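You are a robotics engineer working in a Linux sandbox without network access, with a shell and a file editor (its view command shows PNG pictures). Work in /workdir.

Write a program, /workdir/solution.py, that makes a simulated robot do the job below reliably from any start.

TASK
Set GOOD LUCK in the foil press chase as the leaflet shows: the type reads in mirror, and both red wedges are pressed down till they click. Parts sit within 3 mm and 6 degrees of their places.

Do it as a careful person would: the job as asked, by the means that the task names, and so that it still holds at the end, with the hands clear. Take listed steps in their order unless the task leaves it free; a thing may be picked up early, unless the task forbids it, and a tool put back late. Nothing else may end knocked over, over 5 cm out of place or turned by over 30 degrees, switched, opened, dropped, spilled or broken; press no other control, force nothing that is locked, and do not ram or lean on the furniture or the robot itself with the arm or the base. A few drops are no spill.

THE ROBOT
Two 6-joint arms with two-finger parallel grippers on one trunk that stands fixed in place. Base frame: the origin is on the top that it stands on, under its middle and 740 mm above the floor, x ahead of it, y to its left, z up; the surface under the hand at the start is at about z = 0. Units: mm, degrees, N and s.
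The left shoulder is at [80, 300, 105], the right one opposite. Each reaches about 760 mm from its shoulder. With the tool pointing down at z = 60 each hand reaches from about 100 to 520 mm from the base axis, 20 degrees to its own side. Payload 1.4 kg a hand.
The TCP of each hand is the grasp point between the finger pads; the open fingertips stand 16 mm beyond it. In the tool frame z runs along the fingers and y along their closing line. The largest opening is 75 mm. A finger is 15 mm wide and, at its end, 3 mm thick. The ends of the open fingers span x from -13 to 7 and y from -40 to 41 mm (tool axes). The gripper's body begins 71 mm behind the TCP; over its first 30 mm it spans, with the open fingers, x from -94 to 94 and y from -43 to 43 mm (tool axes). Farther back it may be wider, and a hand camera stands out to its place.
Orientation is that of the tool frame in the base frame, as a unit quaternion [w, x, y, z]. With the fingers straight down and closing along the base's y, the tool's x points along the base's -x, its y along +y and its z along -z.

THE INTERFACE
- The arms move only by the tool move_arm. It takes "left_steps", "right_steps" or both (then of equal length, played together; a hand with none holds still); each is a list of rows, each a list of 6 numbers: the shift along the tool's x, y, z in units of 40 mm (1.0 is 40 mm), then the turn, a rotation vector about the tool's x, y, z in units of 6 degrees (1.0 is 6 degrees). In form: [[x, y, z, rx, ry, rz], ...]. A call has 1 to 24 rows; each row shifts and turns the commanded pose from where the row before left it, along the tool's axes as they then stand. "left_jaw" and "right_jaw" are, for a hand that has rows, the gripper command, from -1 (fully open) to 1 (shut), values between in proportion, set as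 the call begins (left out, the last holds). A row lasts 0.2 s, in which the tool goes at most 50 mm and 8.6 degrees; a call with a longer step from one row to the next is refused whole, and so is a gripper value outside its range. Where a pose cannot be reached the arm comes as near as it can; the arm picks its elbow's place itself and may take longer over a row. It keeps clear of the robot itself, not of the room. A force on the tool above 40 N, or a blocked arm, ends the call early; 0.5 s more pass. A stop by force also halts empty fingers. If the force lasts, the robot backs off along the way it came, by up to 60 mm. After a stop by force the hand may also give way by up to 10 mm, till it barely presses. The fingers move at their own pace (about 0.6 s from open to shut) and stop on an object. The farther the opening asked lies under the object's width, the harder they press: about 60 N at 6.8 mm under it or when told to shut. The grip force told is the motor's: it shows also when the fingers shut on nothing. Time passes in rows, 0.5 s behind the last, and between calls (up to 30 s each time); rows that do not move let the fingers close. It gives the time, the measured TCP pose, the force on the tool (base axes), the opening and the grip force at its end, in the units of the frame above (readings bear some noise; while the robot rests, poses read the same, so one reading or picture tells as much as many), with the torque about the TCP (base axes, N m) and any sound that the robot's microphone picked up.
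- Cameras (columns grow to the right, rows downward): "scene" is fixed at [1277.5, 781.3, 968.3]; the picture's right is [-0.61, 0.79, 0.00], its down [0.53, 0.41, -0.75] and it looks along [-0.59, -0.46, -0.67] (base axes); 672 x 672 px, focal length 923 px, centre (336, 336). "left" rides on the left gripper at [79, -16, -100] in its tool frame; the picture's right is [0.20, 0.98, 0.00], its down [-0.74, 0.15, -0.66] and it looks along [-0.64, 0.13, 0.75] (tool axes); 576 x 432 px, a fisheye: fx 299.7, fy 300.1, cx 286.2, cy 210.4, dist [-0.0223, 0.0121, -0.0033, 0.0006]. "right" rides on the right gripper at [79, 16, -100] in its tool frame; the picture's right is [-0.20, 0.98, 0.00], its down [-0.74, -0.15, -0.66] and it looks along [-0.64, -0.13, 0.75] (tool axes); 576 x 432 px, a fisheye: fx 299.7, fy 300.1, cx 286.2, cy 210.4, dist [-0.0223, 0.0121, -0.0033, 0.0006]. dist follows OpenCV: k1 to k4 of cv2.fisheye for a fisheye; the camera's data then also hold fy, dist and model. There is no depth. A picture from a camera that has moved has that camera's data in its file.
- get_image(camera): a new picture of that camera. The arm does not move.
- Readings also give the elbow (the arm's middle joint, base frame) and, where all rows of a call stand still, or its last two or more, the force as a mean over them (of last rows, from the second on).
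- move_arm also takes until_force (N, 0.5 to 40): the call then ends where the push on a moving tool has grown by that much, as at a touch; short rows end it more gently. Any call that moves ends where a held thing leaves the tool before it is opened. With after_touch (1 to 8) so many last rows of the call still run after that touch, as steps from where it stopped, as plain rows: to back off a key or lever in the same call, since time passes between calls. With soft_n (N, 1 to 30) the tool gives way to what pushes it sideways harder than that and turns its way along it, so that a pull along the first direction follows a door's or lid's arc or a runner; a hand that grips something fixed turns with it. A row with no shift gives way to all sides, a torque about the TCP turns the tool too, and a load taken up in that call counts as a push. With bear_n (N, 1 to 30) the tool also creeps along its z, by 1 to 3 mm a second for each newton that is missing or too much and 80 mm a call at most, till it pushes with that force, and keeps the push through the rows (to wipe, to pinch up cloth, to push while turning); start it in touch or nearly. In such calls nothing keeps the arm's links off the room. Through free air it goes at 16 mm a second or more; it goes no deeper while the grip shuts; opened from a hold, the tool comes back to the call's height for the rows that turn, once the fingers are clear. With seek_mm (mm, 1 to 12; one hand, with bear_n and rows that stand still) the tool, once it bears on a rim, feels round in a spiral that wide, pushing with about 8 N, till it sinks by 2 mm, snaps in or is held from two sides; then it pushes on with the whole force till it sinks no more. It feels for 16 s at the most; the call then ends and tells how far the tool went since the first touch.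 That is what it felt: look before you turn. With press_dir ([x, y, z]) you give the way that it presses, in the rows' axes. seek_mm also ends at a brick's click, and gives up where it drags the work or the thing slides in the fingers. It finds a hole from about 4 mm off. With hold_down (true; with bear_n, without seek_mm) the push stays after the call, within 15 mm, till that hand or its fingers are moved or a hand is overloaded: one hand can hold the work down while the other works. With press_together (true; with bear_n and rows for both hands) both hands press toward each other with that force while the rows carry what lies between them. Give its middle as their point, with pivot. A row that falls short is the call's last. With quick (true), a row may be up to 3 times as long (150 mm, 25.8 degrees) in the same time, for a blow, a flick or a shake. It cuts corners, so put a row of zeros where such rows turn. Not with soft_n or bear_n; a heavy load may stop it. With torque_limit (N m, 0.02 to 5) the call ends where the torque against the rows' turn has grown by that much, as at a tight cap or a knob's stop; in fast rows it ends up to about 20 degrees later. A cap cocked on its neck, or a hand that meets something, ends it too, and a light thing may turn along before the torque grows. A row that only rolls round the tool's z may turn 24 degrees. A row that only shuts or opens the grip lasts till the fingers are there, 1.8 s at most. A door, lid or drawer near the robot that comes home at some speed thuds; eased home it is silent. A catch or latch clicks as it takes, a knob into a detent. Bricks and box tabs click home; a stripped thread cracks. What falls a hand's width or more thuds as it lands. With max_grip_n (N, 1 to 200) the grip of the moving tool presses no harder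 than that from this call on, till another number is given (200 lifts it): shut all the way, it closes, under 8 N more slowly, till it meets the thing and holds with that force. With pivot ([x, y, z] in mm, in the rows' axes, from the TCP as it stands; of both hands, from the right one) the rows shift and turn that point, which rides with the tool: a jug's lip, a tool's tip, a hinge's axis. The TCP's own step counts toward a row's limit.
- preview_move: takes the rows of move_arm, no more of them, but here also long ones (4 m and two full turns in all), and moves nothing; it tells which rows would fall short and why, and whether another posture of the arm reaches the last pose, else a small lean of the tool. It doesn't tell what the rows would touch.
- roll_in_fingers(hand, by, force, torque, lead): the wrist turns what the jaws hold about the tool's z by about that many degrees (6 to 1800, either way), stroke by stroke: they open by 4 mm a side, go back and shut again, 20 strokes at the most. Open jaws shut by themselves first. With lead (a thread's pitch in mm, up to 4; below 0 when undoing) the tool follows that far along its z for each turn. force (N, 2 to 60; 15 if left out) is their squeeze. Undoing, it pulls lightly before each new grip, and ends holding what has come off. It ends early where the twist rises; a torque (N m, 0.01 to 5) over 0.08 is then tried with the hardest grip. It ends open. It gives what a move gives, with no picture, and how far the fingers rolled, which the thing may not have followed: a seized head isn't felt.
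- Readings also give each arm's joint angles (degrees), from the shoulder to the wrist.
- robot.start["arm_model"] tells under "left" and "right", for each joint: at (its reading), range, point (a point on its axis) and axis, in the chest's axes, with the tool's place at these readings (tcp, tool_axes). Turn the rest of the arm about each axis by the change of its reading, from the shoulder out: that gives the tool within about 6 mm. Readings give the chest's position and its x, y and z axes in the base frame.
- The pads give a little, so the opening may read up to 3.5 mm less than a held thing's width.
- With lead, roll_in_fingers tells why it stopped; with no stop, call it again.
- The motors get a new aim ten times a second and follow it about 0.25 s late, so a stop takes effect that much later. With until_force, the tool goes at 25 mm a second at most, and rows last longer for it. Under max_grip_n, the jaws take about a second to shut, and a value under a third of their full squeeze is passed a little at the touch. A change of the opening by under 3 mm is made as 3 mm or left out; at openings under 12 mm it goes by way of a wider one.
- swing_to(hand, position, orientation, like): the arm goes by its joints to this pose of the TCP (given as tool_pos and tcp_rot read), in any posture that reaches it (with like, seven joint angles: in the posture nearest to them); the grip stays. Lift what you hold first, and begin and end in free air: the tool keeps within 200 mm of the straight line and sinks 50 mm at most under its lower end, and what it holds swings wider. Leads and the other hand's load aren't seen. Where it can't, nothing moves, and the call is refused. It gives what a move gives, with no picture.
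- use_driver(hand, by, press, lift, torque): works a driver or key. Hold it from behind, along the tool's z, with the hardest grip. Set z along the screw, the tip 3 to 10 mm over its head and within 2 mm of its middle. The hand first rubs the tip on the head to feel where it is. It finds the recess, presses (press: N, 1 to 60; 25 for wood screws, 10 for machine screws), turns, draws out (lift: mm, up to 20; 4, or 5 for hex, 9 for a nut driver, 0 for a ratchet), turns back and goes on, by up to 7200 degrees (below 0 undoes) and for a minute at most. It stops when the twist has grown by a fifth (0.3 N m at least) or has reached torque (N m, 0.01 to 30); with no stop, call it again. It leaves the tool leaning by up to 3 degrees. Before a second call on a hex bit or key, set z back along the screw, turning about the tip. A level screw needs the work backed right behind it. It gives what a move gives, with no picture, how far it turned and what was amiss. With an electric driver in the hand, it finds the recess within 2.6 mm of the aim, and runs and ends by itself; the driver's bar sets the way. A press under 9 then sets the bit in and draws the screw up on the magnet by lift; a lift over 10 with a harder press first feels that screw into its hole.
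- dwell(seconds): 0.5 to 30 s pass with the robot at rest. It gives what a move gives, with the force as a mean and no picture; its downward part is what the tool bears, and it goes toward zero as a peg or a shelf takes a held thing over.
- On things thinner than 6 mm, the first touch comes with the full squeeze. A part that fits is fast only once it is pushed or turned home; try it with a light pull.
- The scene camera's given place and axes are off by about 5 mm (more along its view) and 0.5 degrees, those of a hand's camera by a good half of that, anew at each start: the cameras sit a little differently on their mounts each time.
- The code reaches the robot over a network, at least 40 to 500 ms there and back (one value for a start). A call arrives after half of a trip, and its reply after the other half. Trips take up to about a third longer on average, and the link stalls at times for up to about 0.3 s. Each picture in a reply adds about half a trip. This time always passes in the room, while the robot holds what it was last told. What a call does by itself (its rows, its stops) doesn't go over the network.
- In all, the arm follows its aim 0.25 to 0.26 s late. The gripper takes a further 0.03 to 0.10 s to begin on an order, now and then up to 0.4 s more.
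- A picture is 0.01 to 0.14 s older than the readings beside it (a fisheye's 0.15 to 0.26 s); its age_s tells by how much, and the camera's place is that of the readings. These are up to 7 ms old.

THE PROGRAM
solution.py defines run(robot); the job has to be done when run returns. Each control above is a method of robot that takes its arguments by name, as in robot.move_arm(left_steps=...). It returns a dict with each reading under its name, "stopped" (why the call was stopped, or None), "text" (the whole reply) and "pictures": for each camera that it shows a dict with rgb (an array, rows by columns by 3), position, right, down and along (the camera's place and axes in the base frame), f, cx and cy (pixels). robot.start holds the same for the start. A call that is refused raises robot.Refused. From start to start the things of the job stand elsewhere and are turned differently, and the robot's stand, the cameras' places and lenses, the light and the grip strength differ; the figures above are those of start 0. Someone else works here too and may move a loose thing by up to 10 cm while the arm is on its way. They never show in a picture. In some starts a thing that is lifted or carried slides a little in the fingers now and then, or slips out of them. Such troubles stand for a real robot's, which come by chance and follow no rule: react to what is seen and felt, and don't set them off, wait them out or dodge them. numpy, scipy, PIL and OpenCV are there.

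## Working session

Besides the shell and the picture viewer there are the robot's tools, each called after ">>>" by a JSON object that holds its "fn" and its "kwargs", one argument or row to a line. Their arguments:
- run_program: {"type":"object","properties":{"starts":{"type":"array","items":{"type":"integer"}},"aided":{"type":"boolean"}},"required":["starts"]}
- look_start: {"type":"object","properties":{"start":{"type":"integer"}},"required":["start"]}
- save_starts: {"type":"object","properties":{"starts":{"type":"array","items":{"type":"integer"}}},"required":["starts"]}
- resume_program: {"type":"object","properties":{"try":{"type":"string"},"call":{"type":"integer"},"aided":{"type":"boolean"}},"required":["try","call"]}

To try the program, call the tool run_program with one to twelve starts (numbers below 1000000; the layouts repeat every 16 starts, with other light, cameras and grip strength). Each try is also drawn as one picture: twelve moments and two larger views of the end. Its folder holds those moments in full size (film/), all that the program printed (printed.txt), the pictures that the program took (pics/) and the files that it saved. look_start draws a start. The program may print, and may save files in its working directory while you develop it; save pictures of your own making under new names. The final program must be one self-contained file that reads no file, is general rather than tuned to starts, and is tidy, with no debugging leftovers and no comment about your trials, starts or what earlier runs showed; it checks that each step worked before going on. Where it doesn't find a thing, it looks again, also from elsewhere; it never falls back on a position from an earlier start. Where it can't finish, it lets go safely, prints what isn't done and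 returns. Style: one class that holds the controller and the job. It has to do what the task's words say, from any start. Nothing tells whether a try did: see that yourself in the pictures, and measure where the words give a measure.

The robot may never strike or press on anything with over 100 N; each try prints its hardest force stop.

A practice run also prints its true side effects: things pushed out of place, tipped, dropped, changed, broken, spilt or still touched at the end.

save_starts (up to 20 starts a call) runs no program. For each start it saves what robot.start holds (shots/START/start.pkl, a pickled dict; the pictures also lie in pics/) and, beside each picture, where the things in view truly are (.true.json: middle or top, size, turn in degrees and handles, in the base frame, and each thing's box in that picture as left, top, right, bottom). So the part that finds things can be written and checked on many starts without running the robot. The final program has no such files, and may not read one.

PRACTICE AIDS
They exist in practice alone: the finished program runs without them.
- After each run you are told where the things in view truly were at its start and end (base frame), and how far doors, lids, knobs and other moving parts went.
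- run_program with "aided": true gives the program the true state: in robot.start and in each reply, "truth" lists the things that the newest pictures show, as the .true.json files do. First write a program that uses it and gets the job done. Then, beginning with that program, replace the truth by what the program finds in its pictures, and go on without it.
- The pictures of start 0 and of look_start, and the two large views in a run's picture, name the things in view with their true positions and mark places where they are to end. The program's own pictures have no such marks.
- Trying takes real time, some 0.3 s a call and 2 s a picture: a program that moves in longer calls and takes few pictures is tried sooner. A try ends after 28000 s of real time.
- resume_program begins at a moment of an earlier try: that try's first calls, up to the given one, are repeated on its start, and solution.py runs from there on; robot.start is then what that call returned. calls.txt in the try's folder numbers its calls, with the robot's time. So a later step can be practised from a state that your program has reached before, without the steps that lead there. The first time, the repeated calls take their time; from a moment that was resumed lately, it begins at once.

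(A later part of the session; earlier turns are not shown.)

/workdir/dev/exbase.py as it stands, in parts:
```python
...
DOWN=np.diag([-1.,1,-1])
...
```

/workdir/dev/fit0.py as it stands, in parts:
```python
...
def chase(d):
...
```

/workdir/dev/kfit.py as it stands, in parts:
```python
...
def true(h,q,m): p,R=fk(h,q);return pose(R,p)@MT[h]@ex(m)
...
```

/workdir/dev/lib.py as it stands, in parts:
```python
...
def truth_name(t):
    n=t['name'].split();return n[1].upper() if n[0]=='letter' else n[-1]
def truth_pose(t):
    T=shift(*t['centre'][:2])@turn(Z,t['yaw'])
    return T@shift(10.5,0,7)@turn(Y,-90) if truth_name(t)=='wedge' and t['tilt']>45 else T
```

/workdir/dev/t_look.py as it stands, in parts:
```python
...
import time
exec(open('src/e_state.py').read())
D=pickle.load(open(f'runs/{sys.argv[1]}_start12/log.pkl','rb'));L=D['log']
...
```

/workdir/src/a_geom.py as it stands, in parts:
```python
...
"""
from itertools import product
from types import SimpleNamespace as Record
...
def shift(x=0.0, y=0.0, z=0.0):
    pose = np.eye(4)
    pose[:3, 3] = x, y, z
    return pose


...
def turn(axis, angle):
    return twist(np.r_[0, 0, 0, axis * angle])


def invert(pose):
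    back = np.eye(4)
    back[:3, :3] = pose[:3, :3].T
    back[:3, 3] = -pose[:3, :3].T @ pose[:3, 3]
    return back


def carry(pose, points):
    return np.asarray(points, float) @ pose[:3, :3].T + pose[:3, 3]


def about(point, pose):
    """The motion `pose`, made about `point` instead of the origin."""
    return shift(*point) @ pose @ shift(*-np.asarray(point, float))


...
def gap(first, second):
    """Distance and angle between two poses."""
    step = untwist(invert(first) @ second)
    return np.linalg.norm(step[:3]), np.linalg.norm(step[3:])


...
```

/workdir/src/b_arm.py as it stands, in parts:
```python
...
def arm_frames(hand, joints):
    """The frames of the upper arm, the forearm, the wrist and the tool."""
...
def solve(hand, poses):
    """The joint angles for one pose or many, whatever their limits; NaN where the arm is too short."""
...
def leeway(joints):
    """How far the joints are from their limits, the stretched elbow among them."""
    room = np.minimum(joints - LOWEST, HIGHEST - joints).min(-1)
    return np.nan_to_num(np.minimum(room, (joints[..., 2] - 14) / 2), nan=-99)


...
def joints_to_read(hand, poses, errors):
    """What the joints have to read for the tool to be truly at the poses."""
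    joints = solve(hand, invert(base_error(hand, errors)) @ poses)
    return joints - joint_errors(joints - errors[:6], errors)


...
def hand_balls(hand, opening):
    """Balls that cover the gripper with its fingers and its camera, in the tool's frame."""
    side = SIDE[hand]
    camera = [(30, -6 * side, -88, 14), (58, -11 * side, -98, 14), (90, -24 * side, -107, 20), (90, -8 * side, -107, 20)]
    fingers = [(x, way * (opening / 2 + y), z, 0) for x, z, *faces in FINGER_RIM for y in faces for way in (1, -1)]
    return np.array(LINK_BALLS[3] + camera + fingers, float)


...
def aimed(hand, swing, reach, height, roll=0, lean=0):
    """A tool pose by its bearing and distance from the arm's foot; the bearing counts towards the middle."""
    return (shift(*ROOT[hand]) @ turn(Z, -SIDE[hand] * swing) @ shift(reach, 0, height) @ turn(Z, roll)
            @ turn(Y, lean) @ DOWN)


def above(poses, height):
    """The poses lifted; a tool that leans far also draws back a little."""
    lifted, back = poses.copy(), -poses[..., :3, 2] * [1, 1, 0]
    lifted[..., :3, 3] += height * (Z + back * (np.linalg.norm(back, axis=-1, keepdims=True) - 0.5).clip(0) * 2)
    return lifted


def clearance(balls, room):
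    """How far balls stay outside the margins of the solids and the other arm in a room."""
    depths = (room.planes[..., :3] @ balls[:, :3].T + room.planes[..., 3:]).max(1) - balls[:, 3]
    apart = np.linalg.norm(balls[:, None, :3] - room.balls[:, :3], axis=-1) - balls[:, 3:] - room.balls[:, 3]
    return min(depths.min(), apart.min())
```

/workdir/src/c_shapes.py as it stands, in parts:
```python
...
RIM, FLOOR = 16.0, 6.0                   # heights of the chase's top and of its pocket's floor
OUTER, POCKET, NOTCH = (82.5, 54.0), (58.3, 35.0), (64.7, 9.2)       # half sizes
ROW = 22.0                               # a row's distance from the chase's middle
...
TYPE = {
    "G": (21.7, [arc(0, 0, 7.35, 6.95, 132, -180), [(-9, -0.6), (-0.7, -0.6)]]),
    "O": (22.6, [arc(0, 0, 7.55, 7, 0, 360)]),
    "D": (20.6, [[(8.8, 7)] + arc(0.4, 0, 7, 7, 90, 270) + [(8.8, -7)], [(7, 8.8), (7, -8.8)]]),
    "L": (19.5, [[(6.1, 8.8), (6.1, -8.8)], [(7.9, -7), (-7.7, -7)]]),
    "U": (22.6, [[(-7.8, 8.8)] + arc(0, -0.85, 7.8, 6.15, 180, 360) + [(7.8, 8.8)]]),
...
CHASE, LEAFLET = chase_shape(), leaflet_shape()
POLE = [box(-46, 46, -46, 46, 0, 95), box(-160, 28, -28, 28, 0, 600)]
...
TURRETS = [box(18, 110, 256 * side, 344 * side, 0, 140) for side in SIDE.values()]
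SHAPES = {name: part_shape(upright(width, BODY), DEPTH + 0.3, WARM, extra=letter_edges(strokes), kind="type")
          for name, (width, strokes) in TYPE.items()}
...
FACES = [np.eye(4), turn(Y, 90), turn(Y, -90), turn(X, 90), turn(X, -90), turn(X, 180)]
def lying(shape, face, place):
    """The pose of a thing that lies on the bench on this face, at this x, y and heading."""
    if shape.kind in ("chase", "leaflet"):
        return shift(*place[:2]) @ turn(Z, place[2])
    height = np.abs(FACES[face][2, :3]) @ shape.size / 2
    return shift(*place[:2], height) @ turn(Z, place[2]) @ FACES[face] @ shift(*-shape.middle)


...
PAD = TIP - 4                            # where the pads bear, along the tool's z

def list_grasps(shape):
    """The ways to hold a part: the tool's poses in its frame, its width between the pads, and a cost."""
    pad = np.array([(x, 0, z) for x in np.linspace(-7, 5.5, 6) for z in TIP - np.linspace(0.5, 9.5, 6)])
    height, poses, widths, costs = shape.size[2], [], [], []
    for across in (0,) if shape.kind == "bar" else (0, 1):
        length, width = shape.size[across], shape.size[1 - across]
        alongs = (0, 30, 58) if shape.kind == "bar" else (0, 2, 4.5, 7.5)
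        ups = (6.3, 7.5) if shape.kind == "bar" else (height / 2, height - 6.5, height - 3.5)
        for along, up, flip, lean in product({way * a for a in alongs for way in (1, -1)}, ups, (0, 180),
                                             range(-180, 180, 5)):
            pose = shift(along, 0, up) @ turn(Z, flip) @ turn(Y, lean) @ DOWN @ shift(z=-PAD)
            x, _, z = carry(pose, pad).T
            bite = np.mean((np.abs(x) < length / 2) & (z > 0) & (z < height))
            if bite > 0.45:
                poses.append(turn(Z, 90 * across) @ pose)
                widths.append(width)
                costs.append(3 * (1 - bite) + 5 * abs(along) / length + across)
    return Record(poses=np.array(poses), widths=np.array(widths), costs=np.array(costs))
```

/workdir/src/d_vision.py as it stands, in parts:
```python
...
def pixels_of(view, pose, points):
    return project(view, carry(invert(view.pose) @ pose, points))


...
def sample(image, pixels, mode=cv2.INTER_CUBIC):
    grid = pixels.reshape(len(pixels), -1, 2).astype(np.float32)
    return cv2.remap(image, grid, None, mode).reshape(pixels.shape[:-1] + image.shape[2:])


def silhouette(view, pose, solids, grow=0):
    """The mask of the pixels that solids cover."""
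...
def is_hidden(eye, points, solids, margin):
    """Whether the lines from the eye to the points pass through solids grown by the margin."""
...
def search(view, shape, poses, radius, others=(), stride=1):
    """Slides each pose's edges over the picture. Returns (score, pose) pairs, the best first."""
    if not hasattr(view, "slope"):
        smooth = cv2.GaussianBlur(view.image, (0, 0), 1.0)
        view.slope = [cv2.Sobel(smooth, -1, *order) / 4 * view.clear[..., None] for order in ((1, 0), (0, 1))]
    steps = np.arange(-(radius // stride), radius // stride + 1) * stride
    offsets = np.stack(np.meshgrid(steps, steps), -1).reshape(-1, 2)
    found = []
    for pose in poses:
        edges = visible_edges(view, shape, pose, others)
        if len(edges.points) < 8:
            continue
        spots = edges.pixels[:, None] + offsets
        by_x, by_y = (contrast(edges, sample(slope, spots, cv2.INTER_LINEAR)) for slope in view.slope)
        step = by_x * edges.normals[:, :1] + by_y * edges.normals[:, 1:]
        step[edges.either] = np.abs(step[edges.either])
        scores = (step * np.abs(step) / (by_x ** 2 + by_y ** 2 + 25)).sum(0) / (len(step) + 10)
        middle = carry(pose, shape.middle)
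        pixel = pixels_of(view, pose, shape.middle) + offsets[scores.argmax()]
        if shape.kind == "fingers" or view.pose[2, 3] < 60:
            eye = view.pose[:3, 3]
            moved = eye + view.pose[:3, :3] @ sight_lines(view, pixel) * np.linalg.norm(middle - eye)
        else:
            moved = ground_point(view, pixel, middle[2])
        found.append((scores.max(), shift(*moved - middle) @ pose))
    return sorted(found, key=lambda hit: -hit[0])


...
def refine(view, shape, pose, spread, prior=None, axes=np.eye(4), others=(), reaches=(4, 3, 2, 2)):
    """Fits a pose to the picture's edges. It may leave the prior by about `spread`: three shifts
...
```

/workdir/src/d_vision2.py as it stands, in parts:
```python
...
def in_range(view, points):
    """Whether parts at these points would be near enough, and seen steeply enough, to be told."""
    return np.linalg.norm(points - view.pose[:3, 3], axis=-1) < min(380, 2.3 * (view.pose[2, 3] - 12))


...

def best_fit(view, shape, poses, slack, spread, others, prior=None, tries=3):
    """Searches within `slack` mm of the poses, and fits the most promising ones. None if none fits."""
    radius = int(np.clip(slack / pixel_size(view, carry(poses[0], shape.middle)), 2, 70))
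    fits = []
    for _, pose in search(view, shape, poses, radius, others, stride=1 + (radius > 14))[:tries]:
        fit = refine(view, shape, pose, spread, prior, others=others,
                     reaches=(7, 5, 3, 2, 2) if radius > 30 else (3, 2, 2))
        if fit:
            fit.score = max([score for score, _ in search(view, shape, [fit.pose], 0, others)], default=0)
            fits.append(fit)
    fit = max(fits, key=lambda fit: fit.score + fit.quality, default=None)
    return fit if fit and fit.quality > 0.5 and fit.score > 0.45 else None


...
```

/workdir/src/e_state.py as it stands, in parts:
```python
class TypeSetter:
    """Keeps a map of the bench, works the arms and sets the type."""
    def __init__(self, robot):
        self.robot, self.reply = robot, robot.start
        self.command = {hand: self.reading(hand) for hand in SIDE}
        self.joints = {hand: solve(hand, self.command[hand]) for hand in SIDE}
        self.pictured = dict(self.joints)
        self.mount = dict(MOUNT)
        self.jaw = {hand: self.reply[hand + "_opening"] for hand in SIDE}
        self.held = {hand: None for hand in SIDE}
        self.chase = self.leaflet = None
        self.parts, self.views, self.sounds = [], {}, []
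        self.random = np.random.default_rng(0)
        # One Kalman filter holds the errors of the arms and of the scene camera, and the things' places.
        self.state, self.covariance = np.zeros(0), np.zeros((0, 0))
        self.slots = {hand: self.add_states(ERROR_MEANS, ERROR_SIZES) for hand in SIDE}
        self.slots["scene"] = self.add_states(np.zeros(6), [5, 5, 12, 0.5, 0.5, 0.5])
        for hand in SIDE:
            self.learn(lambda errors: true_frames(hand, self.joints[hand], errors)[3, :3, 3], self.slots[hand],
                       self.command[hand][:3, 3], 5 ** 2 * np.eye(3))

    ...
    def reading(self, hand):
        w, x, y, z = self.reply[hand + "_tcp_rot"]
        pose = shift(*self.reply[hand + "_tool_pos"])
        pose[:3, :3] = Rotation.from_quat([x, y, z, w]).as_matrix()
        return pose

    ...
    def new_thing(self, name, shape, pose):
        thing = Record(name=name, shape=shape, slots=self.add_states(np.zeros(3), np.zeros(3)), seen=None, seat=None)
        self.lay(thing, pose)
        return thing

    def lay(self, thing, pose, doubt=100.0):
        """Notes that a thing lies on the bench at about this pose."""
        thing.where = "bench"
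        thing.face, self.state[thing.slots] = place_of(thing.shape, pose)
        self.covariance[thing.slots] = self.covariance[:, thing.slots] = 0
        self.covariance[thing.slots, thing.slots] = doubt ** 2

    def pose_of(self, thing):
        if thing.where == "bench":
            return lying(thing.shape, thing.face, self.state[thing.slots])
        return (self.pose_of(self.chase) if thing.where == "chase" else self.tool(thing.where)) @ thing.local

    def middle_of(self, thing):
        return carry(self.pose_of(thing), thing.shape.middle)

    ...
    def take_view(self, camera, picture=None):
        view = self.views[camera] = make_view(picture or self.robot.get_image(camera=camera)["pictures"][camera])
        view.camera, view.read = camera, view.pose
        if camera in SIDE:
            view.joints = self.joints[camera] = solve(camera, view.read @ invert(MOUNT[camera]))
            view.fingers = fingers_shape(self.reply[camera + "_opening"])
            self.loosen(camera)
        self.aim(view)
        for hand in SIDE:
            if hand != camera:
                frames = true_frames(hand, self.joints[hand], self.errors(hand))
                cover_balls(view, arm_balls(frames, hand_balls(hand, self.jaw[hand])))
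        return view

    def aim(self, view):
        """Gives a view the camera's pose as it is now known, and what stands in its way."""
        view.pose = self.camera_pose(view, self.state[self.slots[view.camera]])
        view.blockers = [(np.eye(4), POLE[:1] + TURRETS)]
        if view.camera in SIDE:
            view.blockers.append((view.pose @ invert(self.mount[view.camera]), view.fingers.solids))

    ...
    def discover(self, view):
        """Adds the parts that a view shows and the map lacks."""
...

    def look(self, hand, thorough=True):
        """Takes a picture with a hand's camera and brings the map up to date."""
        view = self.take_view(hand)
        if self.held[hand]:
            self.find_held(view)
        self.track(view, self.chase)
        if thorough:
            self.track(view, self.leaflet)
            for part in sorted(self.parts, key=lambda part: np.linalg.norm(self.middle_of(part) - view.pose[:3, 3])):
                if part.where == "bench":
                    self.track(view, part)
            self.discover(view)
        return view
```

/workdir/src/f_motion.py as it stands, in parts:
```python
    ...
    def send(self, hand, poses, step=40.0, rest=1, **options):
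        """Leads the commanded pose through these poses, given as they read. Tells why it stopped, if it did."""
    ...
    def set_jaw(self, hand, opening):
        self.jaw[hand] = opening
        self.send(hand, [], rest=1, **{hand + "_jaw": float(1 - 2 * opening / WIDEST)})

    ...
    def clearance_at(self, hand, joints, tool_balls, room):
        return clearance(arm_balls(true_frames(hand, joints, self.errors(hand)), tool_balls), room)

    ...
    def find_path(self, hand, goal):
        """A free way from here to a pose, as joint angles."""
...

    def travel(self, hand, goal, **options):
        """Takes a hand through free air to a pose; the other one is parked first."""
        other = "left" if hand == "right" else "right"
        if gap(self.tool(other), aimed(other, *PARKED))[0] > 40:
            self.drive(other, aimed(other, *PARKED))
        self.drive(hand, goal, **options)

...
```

```bash
cd /workdir && cat > src/g_plan.py <<'EOF'
    # ------------------------------------------------------------ searching

    def shown(self, hand, tool):
        """How well the hand's camera would show each point of the bench from this pose, from 0 to 1."""
        view = Record(**{**vars(self.views[hand]), "pose": tool @ self.mount[hand]})
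        eye, leaflet = view.pose[:3, 3], invert(self.pose_of(self.leaflet))
        clear = sample(self.outlook[hand], pixels_of(view, np.eye(4), BENCH)[None], cv2.INTER_NEAREST)[0] > 0
        clear &= in_range(view, BENCH) & ~is_hidden(eye, BENCH, POLE[:1] + TURRETS, 5)
        clear &= ~is_hidden(carry(leaflet, eye), carry(leaflet, BENCH), LEAFLET.solids, 5)
        return clear * ((420 - np.linalg.norm(BENCH - eye, axis=1)) / 160).clip(0, 1)

    def survey(self, is_done, centre, spread=220.0, pictures=30):
        """Looks over the bench, from the centre outwards, until is_done() holds."""
        wanted = np.exp(-np.linalg.norm(BENCH - centre, axis=1) / spread)
        stands = [(hand, tool, self.shown(hand, tool)) for hand in self.outlook for tool in VIEWPOINTS[hand]]
        while stands and pictures and not is_done():
            doubtful = sum(np.linalg.norm(BENCH - self.middle_of(part), axis=1) < 30
                           for part in self.parts if part.name == "block")
            worth = [shown @ (wanted * (1 + 10 * doubtful)) / (1 + np.abs(solve(hand, tool) - self.joints[hand]).max() / 200
                                                               + 0.5 * (hand != self.working))
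                     for hand, tool, shown in stands]
            for index in np.argsort(worth)[::-1]:
                (hand, tool, shown), stands[index] = stands[index], None
                if self.is_free(hand, tool, WIDEST, self.room(hand, parked=True), 15, (0,)):
                    break
            else:
                break
            stands, pictures = [stand for stand in stands if stand], pictures - 1
            try:
                self.travel(hand, tool, WIDEST)
            except RuntimeError:
                continue
            self.look(hand)
            wanted *= 1 - 0.9 * shown
        return is_done()

    # ------------------------------------------------------------ planning

    def free_spots(self, part):
        """Places on the bench where a part may be put down to be taken afresh."""
        known = np.array([self.middle_of(thing) for thing in self.parts + [self.chase] if thing.name != "block"])
        room = self.room("left", without=part, parked=True)
        room.planes = room.planes[1:]
        radius = np.linalg.norm(part.shape.size[:2]) / 2 + (10 if part.name == "bar" else 24)
        spots = [spot for spot in BENCH[self.scanned] if np.linalg.norm(known - spot, axis=1).min() < 160
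                 and clearance(np.r_[spot[:2], 2, radius][None], room) > 0]
        chosen = [self.middle_of(part)]
        for spot in sorted(spots, key=lambda spot: np.linalg.norm(spot - known[-1])):
            if np.linalg.norm(np.array(chosen) - spot, axis=1).min() > 55 and len(chosen) < 22:
                chosen.append(spot)
        return chosen

    def is_free(self, hand, tool, opening, room, spare=0.0, heights=(0, 12, LIFT)):
        """Whether an arm keeps clear of everything at this pose and on the way down to it."""
        balls, errors = hand_balls(hand, opening), self.errors(hand)
        return all(self.clearance_at(hand, joints_to_read(hand, above(tool, height), errors), balls, room) > spare
                   for height in heights)

    def hold_costs(self, poses, grasps, usable, least, skew=0):
        """The cost of each hand and grasp at each of a part's poses; infinite where the joints can't."""
        tools = skewed(poses[:, None] @ grasps.poses[usable], skew)
        lean = np.degrees(np.arccos(-tools[..., 2, 2].clip(-1, 1)))
        costs = np.full((len(poses), 2, len(usable)), np.inf)
        for side, hand in enumerate(SIDE):
            room = np.minimum(*(leeway(joints_to_read(hand, at, self.errors(hand))) for at in (tools, above(tools, LIFT))))
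            cost = 6 + grasps.costs[usable] + (lean / 25) ** 2 + (14 - room).clip(0) / 4
            costs[:, side, usable] = np.where((room >= least) & (hand in self.outlook), cost, np.inf)
        return costs.reshape(len(poses), -1)

    def plan(self, part, seat, skew=0):
        """The next move that brings a part towards its seat, by way of the bench if need be.

        The part's poses and the holds on it form a graph, in which the cheapest chain is sought."""
        grasps, hands = list_grasps(part.name), list(SIDE)
        rooms = {hand: self.room(hand, without=part, parked=True) for hand in hands}
        seats = [self.pose_of(self.chase) @ seat @ turn(Z, yaw) for yaw in ((0, 180) if part.name in TWO_WAY else (0,))]
        poses = np.array([self.pose_of(part)] + seats)
        ends = len(poses)

        def hold(column):
            return hands[column // len(grasps.poses)], column % len(grasps.poses)

        def fits(row, column):
            hand, index = hold(column)
            tool = skewed(poses[row] @ grasps.poses[index], 0 if row else skew)
            opening = grasps.widths[index] + (RELEASE if 0 < row < ends else GAPE + abs(skew) / 2)
            return self.is_free(hand, tool, opening, rooms[hand], 0.0 if row < ends else 0.5)

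        costs = np.r_[self.hold_costs(poses[:1], grasps, grasps.on_face[part.face], 1.5, skew),
                      self.hold_costs(poses[1:], grasps, grasps.seating, 4)]
        for row, column in np.argwhere(np.isfinite(costs)):
            if not fits(row, column):
                costs[row, column] = np.inf
        if not np.isfinite(costs[0]).any():
            return None
        if not np.isfinite(costs[0] + costs[1:].min(0)).any():
            faces = sorted({0, part.face} | ({1, 2} if part.face == 5 else set()))
            traits = np.c_[grasps.poses[:, :3, :3].reshape(-1, 9).round(3) + 0.0, grasps.on_face[faces].T,
                           np.isfinite(costs).reshape(2 * ends, -1).T]
            distinct = np.isin(np.arange(len(traits)), np.unique(traits, axis=0, return_index=True)[1])
            for face, spot in product(faces, self.free_spots(part)):
                rests = np.array([lying(part.shape, face, np.r_[spot[:2], yaw]) for yaw in range(0, 360, 15)])
                detour = np.linalg.norm(spot - self.middle_of(self.chase)) / 400
                costs = np.r_[costs, self.hold_costs(rests, grasps, grasps.on_face[face] & distinct, 7) + detour]
                poses = np.r_[poses, rests]
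        for _ in range(300):
            links = cheapest_chain(costs, range(1, ends))
            if not links:
                return None
            faults = [link for link in links if link[0] >= ends and not fits(*link)]
            if not faults:
                hand, index = hold(links[0][1])
                return Record(hand=hand, grasp=grasps.poses[index], width=grasps.widths[index], skew=skew,
                              goal=poses[links[1][0]], seats=links[1][0] < ends, count=len(links) // 2)
            costs[faults[0]] = np.inf
        return None

EOF
python - <<'EOF'
s=open('src/c_shapes.py').read()
a=s.index('def list_grasps');
s=s[:a]+'''LIFT = 38.0                              # the height from which the hand comes down on a part
GAPE, RELEASE = 14.0, 7.0                # how much wider than a part the fingers open, on the bench and in the chase
TWO_WAY = ("O", "bar", "spacer", "wedge")        # parts that may sit either way round


@cache
def list_grasps(name):
    """The ways to hold a part, the best first: the tool's poses in its frame, its width between the
    pads, a cost, and whether the hold serves on each of its faces and for seating it."""
    shape = SHAPES[name]
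    pad = np.array([(x, 0, z) for x in np.linspace(-7, 5.5, 6) for z in TIP - np.linspace(0.5, 9.5, 6)])
    height, holds = shape.size[2], []
    for across in (0,) if name == "bar" else (0, 1):
        length, width = shape.size[across], shape.size[1 - across]
        alongs = (0, 20, 40, 58) if name == "bar" else (0, 2.5, 5, 7.5)
        ups = (6.3, 8) if name == "bar" else (height / 2, height - 6, height - 3.5)
        for along, up, flip, lean in product({way * a for a in alongs for way in (1, -1)}, ups, (0, 180),
                                             range(-180, 180, 5)):
            pose = shift(along, 0, up) @ turn(Z, flip) @ turn(Y, lean) @ DOWN @ shift(z=-PAD)
            x, _, z = carry(pose, pad).T
            bite = np.mean((np.abs(x) < length / 2) & (z > 0) & (z < height))
            if bite > 0.45:
                holds.append((3 * (1 - bite) + 5 * abs(along) / length + across, turn(Z, 90 * across) @ pose, width,
                              not across and abs(lean) <= 25 and abs(along) < 30))
    costs, poses, widths, seating = map(np.array, zip(*sorted(holds, key=lambda hold: hold[0])))
    balls, on_face = hand_balls("left", 40), []
    for face in range(len(FACES)):
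        tools = lying(shape, face, (0, 0, 0)) @ poses
        lowest = (tools[:, 2, :3] @ balls[:, :3].T + tools[:, 2, 3:] - balls[:, 3]).min(1)
        on_face.append((lowest > 1.5) & (np.abs(tools[:, 2, 1]) < 0.1))
    return Record(poses=poses, widths=widths, costs=costs, on_face=np.array(on_face), seating=seating)


def skewed(tools, angle):
    """Tool poses turned about the upright through their pads."""
    turned = turn(Z, angle) @ tools
    turned[..., :3, 3] = (tools @ [0, 0, PAD, 1])[..., :3] - PAD * turned[..., :3, 2]
    return turned


def cheapest_chain(costs, goals):
    """The cheapest way from row 0 to a goal row, by turns along a row and a column: (row, column) pairs."""
    rows, columns = np.nonzero(np.isfinite(costs))
    graph = csr_matrix((costs[rows, columns], (rows, len(costs) + columns)), (sum(costs.shape),) * 2)
    before = dijkstra(graph, False, list(goals), True, min_only=True)[1]
    chain = [0]
    while before[chain[-1]] >= 0:
        chain.append(before[chain[-1]])
    return [(min(pair), max(pair) - len(costs)) for pair in zip(chain, chain[1:])]


PARKED = (-12, 225, 150)
BENCH = np.array([(x, y, 12) for x in range(30, 860, 25) for y in range(-575, 576, 25)
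                  if np.hypot(x - 60, abs(y) - 300) < 780], float)
VIEWPOINTS = {hand: [tool for tool in (aimed(hand, *stand) for stand in product(
    range(-30, 91, 15), (220, 300, 380, 460), (90, 130), (-90, -45, 0, 45, 90), (-20, 0, 25)))
    if leeway(solve(hand, tool)) > 9] for hand in SIDE}


def seats():
    """The parts in the leaflet's order, each with its place in the chase."""
    places = [("bar", shift(z=FLOOR))] + [("spacer", shift(POCKET[0] - 6, y, FLOOR)) for y in (ROW, -ROW)]
    for word, y in (("GOOD", ROW), ("LUCK", -ROW)):
        end = POCKET[0] - 12
        for name in word:
            places.append((name, shift(end - TYPE[name][0] / 2, y, FLOOR)))
            end -= TYPE[name][0]
    return places + [("wedge", shift(7.3 - POCKET[0], y, FLOOR)) for y in (ROW, -ROW)]


'''
open('src/c_shapes.py','w').write(s)
s=open('src/a_geom.py').read()
s=s.replace("from itertools","from functools import cache\nfrom itertools")
open('src/a_geom.py','w').write(s)
s=open('src/e_state.py').read()
s=s.replace("        self.random =","        self.outlook, self.scanned, self.working = {}, np.zeros(len(BENCH), bool), None\n        self.random =")
s=s.replace('''            self.aim(view)
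        return self.mount[hand] is not MOUNT[hand]
''','''            self.aim(view)
            self.outlook[hand] = cv2.erode(view.clear & 1 - silhouette(view, fit.pose, view.fingers.solids),
                                           np.ones((31, 31)), borderValue=0)
''')
s=s.replace('''            self.discover(view)
''','''            self.discover(view)
            self.scanned |= self.shown(hand, self.tool(hand)) > 0.3
''')
s=s.replace('''    def look(self''','''    def find_held(self, view):
        """Measures how a held part sits between the fingers."""
        part, tool = self.held[view.camera], view.pose @ invert(self.mount[view.camera])
        poses = [tool @ about(PAD * Z, turn(Y, angle)) @ part.local for angle in range(-12, 13, 4)]
        fit = best_fit(view, part.shape, poses, 4, (3, 0.5, 1.5, 0.5, 4, 0.5), (), tool @ part.grip, axes=tool)
        if fit:
            part.local, part.seen = invert(tool) @ fit.pose, view

    def look(self''')
open('src/e_state.py','w').write(s)
s=open('src/d_vision2.py').read()
s=s.replace("others, prior=None, tries=3)","others, prior=None, tries=3, axes=np.eye(4))").replace("refine(view, shape, pose, spread, prior, others=others,","refine(view, shape, pose, spread, prior, axes, others,")
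open('src/d_vision2.py','w').write(s)
s=open('src/d_vision.py').read()
s=s.replace('''if shape.kind == "fingers" or view.pose[2, 3] < 60:''','''if shape.kind == "fingers" or middle[2] > 14 and shape.kind != "chase" or view.pose[2, 3] < 80:''')
open('src/d_vision.py','w').write(s)
s=open('src/f_motion.py').read()
a=s.index('    def travel(');
s=s[:a]+'''    def travel(self, hand, goal, opening=None):
        """Takes a hand through free air to a pose; the other one is parked first."""
        self.park("left" if hand == "right" else "right")
        self.working = hand
        self.drive(hand, goal, opening)

    def park(self, hand):
        if gap(self.tool(hand), aimed(hand, *PARKED))[0] > 40:
            self.drive(hand, aimed(hand, *PARKED))

    def drive(self, hand, goal, opening=None):
        poses = [arm_frames(hand, joints)[3] for joints in self.find_path(hand, goal)]
        stopped = self.send(hand, poses, 48, rest=2)
        length, angle = gap(self.reading(hand), poses[-1])
        if stopped or length > 8 or angle > 3:
            self.command[hand] = self.reading(hand)
            raise RuntimeError(stopped or "the arm fell short")
        if opening and opening != self.jaw[hand]:
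            self.set_jaw(hand, opening)

'''
open('src/f_motion.py','w').write(s)
EOF
cat > dev/t_plan.py <<'EOF'
from lib import *
import time
exec(''.join(open(f).read() for f in sorted(glob.glob('src/[e-g]_*.py'))))
CH={0:(449,165,180),1:(234,5,-90),2:(282,4,-90),3:(341,-220,-45),4:(286,-1,-90),5:(291,57,-90),6:(295,-198,-90),7:(285,91,-90),8:(286,42,-90),9:(281,6,-90),10:(272,0,-90),11:(407,-115,0),12:(284,0,-90),13:(447,159,180),14:(225,0,-90),15:(278,1,-90)}
def setup(n):
    S=pickle.load(open(f'shots/{n}/start.pkl','rb'))
    class R: start=S
    J=TypeSetter(R);J.outlook=dict(left=1,right=1);J.scanned[:]=True
    J.chase=J.new_thing('chase',CHASE,shift(*CH[n][:2])@turn(Z,CH[n][2]));seen=[]
    for c in ('scene','left','right'):
        for t in json.load(open(f'shots/{n}/pics/000_{c}.true.json'))['things']:
            if t['centre'] in seen: continue
            seen.append(t['centre']);nm=truth_name(t)
            if nm=='leaflet':
                if not J.leaflet: J.leaflet=J.new_thing('leaflet',LEAFLET,shift(*t['centre'][:2])@turn(Z,t['yaw'])@shift(0,-96.5))
            else: J.parts.append(J.new_thing(nm,SHAPES[nm],truth_pose(t)))
    return J
if __name__=='__main__':
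  for n in map(int,sys.argv[1:]):
    J=setup(n);out=[];t0=time.time();tot=0
    for name,seat in seats():
        c=[p for p in J.parts if p.name==name and p.where=='bench']
        if not c: out.append(name+':absent');continue
        p=c[0];s=name+':'
        for k in range(5):
            for skew in (0,15,-15,30,-30,42,-42):
                m=J.plan(p,seat,skew)
                if m: break
            if not m: s+=f'FAIL{J.middle_of(p)[:2].round()}';break
            T=J.pose_of(p)@m.grasp;tot+=1
            s+=f"{m.hand[0]}{np.degrees(np.arcsin(T[2,0])):.0f}"+(f's{skew}' if skew else '')+' '
            if m.seats: break
            J.lay(p,m.goal)
        p.where='chase';p.local=seat;out.append(s)
    print(n,tot,round(time.time()-t0),'| '.join(out),flush=True)
EOF
python dev/t_plan.py 12 0 & python dev/t_plan.py 13 6; wait
```

```text
13 12 35 bar:l-20 | spacer:l-5 | spacer:l-5 | G:l-15 | O:l-5 | O:l-5 | D:l-10 | L:l-40 l0 | U:l-5 | C:FAIL[753. 182.]| K:l-50 l-5 | wedge:FAIL[113.  43.]| wedge:FAIL[137. 183.]
12 13 49 bar:r-5 | spacer:r-5 | spacer:l-5 | G:l0 r0 | O:l-5 | O:r0 | D:l-5 | L:r0 | U:r-10 | C:l0 | K:l5 r0 | wedge:FAIL[ 378. -102.]| wedge:FAIL[ 352. -193.]
6 12 42 bar:r5 | spacer:r-5 | spacer:r0 r-5 | G:r0 | O:r-20 | O:r0 | D:r0 | L:r0 | U:r0 | C:r0 | K:r0 | wedge:FAIL[ 426. -374.]| wedge:FAIL[ 199. -548.]
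0 14 33 bar:FAIL[796. 248.]| spacer:l-5 | spacer:l-5 | G:l-15 l0 | O:l-45 l-5 | O:l-5 | D:l-10 | L:l-5 l0 | U:absent| C:l10 l-5 | K:l-50s-15 l-10 | wedge:FAIL[175. 189.]| wedge:FAIL[350. 264.]
```

```bash
cd /workdir && ls -la . src dev runs && wc -l src/*
```

```text
.:
total 44
drwxr-xr-x  8 agent agent 4096 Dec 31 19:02 .
drwxr-xr-x 22 root  root  4096 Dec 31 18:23 ..
drwxr-xr-x  2 agent agent 4096 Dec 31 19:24 dev
drwxr-xr-x  2 agent agent 4096 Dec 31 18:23 pics
drwxr-xr-x  8 agent agent 4096 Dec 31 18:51 runs
drwxr-xr-x 18 agent agent 4096 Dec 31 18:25 shots
-rw-r--r--  1 agent agent 4455 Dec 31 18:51 solution.py
drwxr-xr-x  2 agent agent 4096 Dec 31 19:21 src
drwxr-xr-x  3 agent agent 4096 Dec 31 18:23 start0

dev:
total 303968
drwxr-xr-x 2 agent agent      4096 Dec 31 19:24 .
drwxr-xr-x 8 agent agent      4096 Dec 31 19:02 ..
-rw-r--r-- 1 agent agent       601 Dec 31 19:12 W12.pkl
-rw-r--r-- 1 agent agent      1627 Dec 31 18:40 cam.py
-rw-r--r-- 1 agent agent      1020 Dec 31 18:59 dbg.py
-rw-r--r-- 1 agent agent      3299 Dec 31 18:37 exbase.py
-rw-r--r-- 1 agent agent      2233 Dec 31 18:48 fing.py
-rw-r--r-- 1 agent agent      6785 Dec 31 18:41 fit0.py
-rw-r--r-- 1 agent agent  33594602 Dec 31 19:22 ims.pkl
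-rw-r--r-- 1 agent agent     58923 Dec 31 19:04 kdata.pkl
-rw-r--r-- 1 agent agent      1812 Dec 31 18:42 kfit.py
-rw-r--r-- 1 agent agent      1280 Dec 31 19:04 kfit2.py
-rw-r--r-- 1 agent agent      1549 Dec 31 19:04 kfit3.py
-rw-r--r-- 1 agent agent      1473 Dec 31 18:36 kin.py
-rw-r--r-- 1 agent agent      1057 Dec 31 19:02 lib.py
-rw-r--r-- 1 agent agent   1952255 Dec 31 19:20 m0.png
-rw-r--r-- 1 agent agent   1269540 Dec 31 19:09 m1.png
-rw-r--r-- 1 agent agent   2606771 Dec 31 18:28 m2.png
-rw-r--r-- 1 agent agent   2724617 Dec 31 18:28 m3.png
-rw-r--r-- 1 agent agent       306 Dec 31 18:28 mont.py
-rw-r--r-- 1 agent agent 268904880 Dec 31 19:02 obs12.pkl
-rw-r--r-- 1 agent agent      1171 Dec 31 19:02 p3.py
-rw-r--r-- 1 agent agent      1047 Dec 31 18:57 parts.py
-rw-r--r-- 1 agent agent     15368 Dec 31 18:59 parts007.pkl
-rw-r--r-- 1 agent agent      4210 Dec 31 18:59 parts2.py
-rw-r--r-- 1 agent agent      6602 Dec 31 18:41 poses004.pkl
-rw-r--r-- 1 agent agent       130 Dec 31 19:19 show.py
-rw-r--r-- 1 agent agent      1141 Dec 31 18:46 side.py
-rw-r--r-- 1 agent agent      1178 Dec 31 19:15 t_leaf.py
-rw-r--r-- 1 agent agent      1754 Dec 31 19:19 t_look.py
-rw-r--r-- 1 agent agent      1866 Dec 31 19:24 t_plan.py
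-rw-r--r-- 1 agent agent      1826 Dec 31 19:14 t_scene.py
-rw-r--r-- 1 agent agent      3025 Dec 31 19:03 tune.py
-rw-r--r-- 1 agent agent      3758 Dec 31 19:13 tune2.py

runs:
total 32
drwxr-xr-x 8 agent agent 4096 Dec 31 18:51 .
drwxr-xr-x 8 agent agent 4096 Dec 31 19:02 ..
drwxr-xr-x 3 agent agent 4096 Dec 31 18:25 002_start1
drwxr-xr-x 4 agent agent 4096 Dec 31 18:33 003_start12
drwxr-xr-x 4 agent agent 4096 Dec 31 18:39 004_start12
drwxr-xr-x 4 agent agent 4096 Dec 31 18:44 005_start12
drwxr-xr-x 4 agent agent 4096 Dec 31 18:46 006_start12
drwxr-xr-x 4 agent agent 4096 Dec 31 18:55 007_start12

src:
total 84
drwxr-xr-x 2 agent agent  4096 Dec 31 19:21 .
drwxr-xr-x 8 agent agent  4096 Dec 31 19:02 ..
-rw-r--r-- 1 agent agent  2195 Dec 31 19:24 a_geom.py
-rw-r--r-- 1 agent agent  6515 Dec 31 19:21 b_arm.py
-rw-r--r-- 1 agent agent 15116 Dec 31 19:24 c_shapes.py
-rw-r--r-- 1 agent agent  9452 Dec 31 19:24 d_vision.py
-rw-r--r-- 1 agent agent  7265 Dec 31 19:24 d_vision2.py
-rw-r--r-- 1 agent agent 12102 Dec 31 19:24 e_state.py
-rw-r--r-- 1 agent agent  7229 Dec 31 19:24 f_motion.py
-rw-r--r-- 1 agent agent  7129 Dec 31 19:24 g_plan.py
   78 src/a_geom.py
  127 src/b_arm.py
  289 src/c_shapes.py
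  183 src/d_vision.py
  125 src/d_vision2.py
  227 src/e_state.py
  130 src/f_motion.py
  117 src/g_plan.py
 1276 total
```

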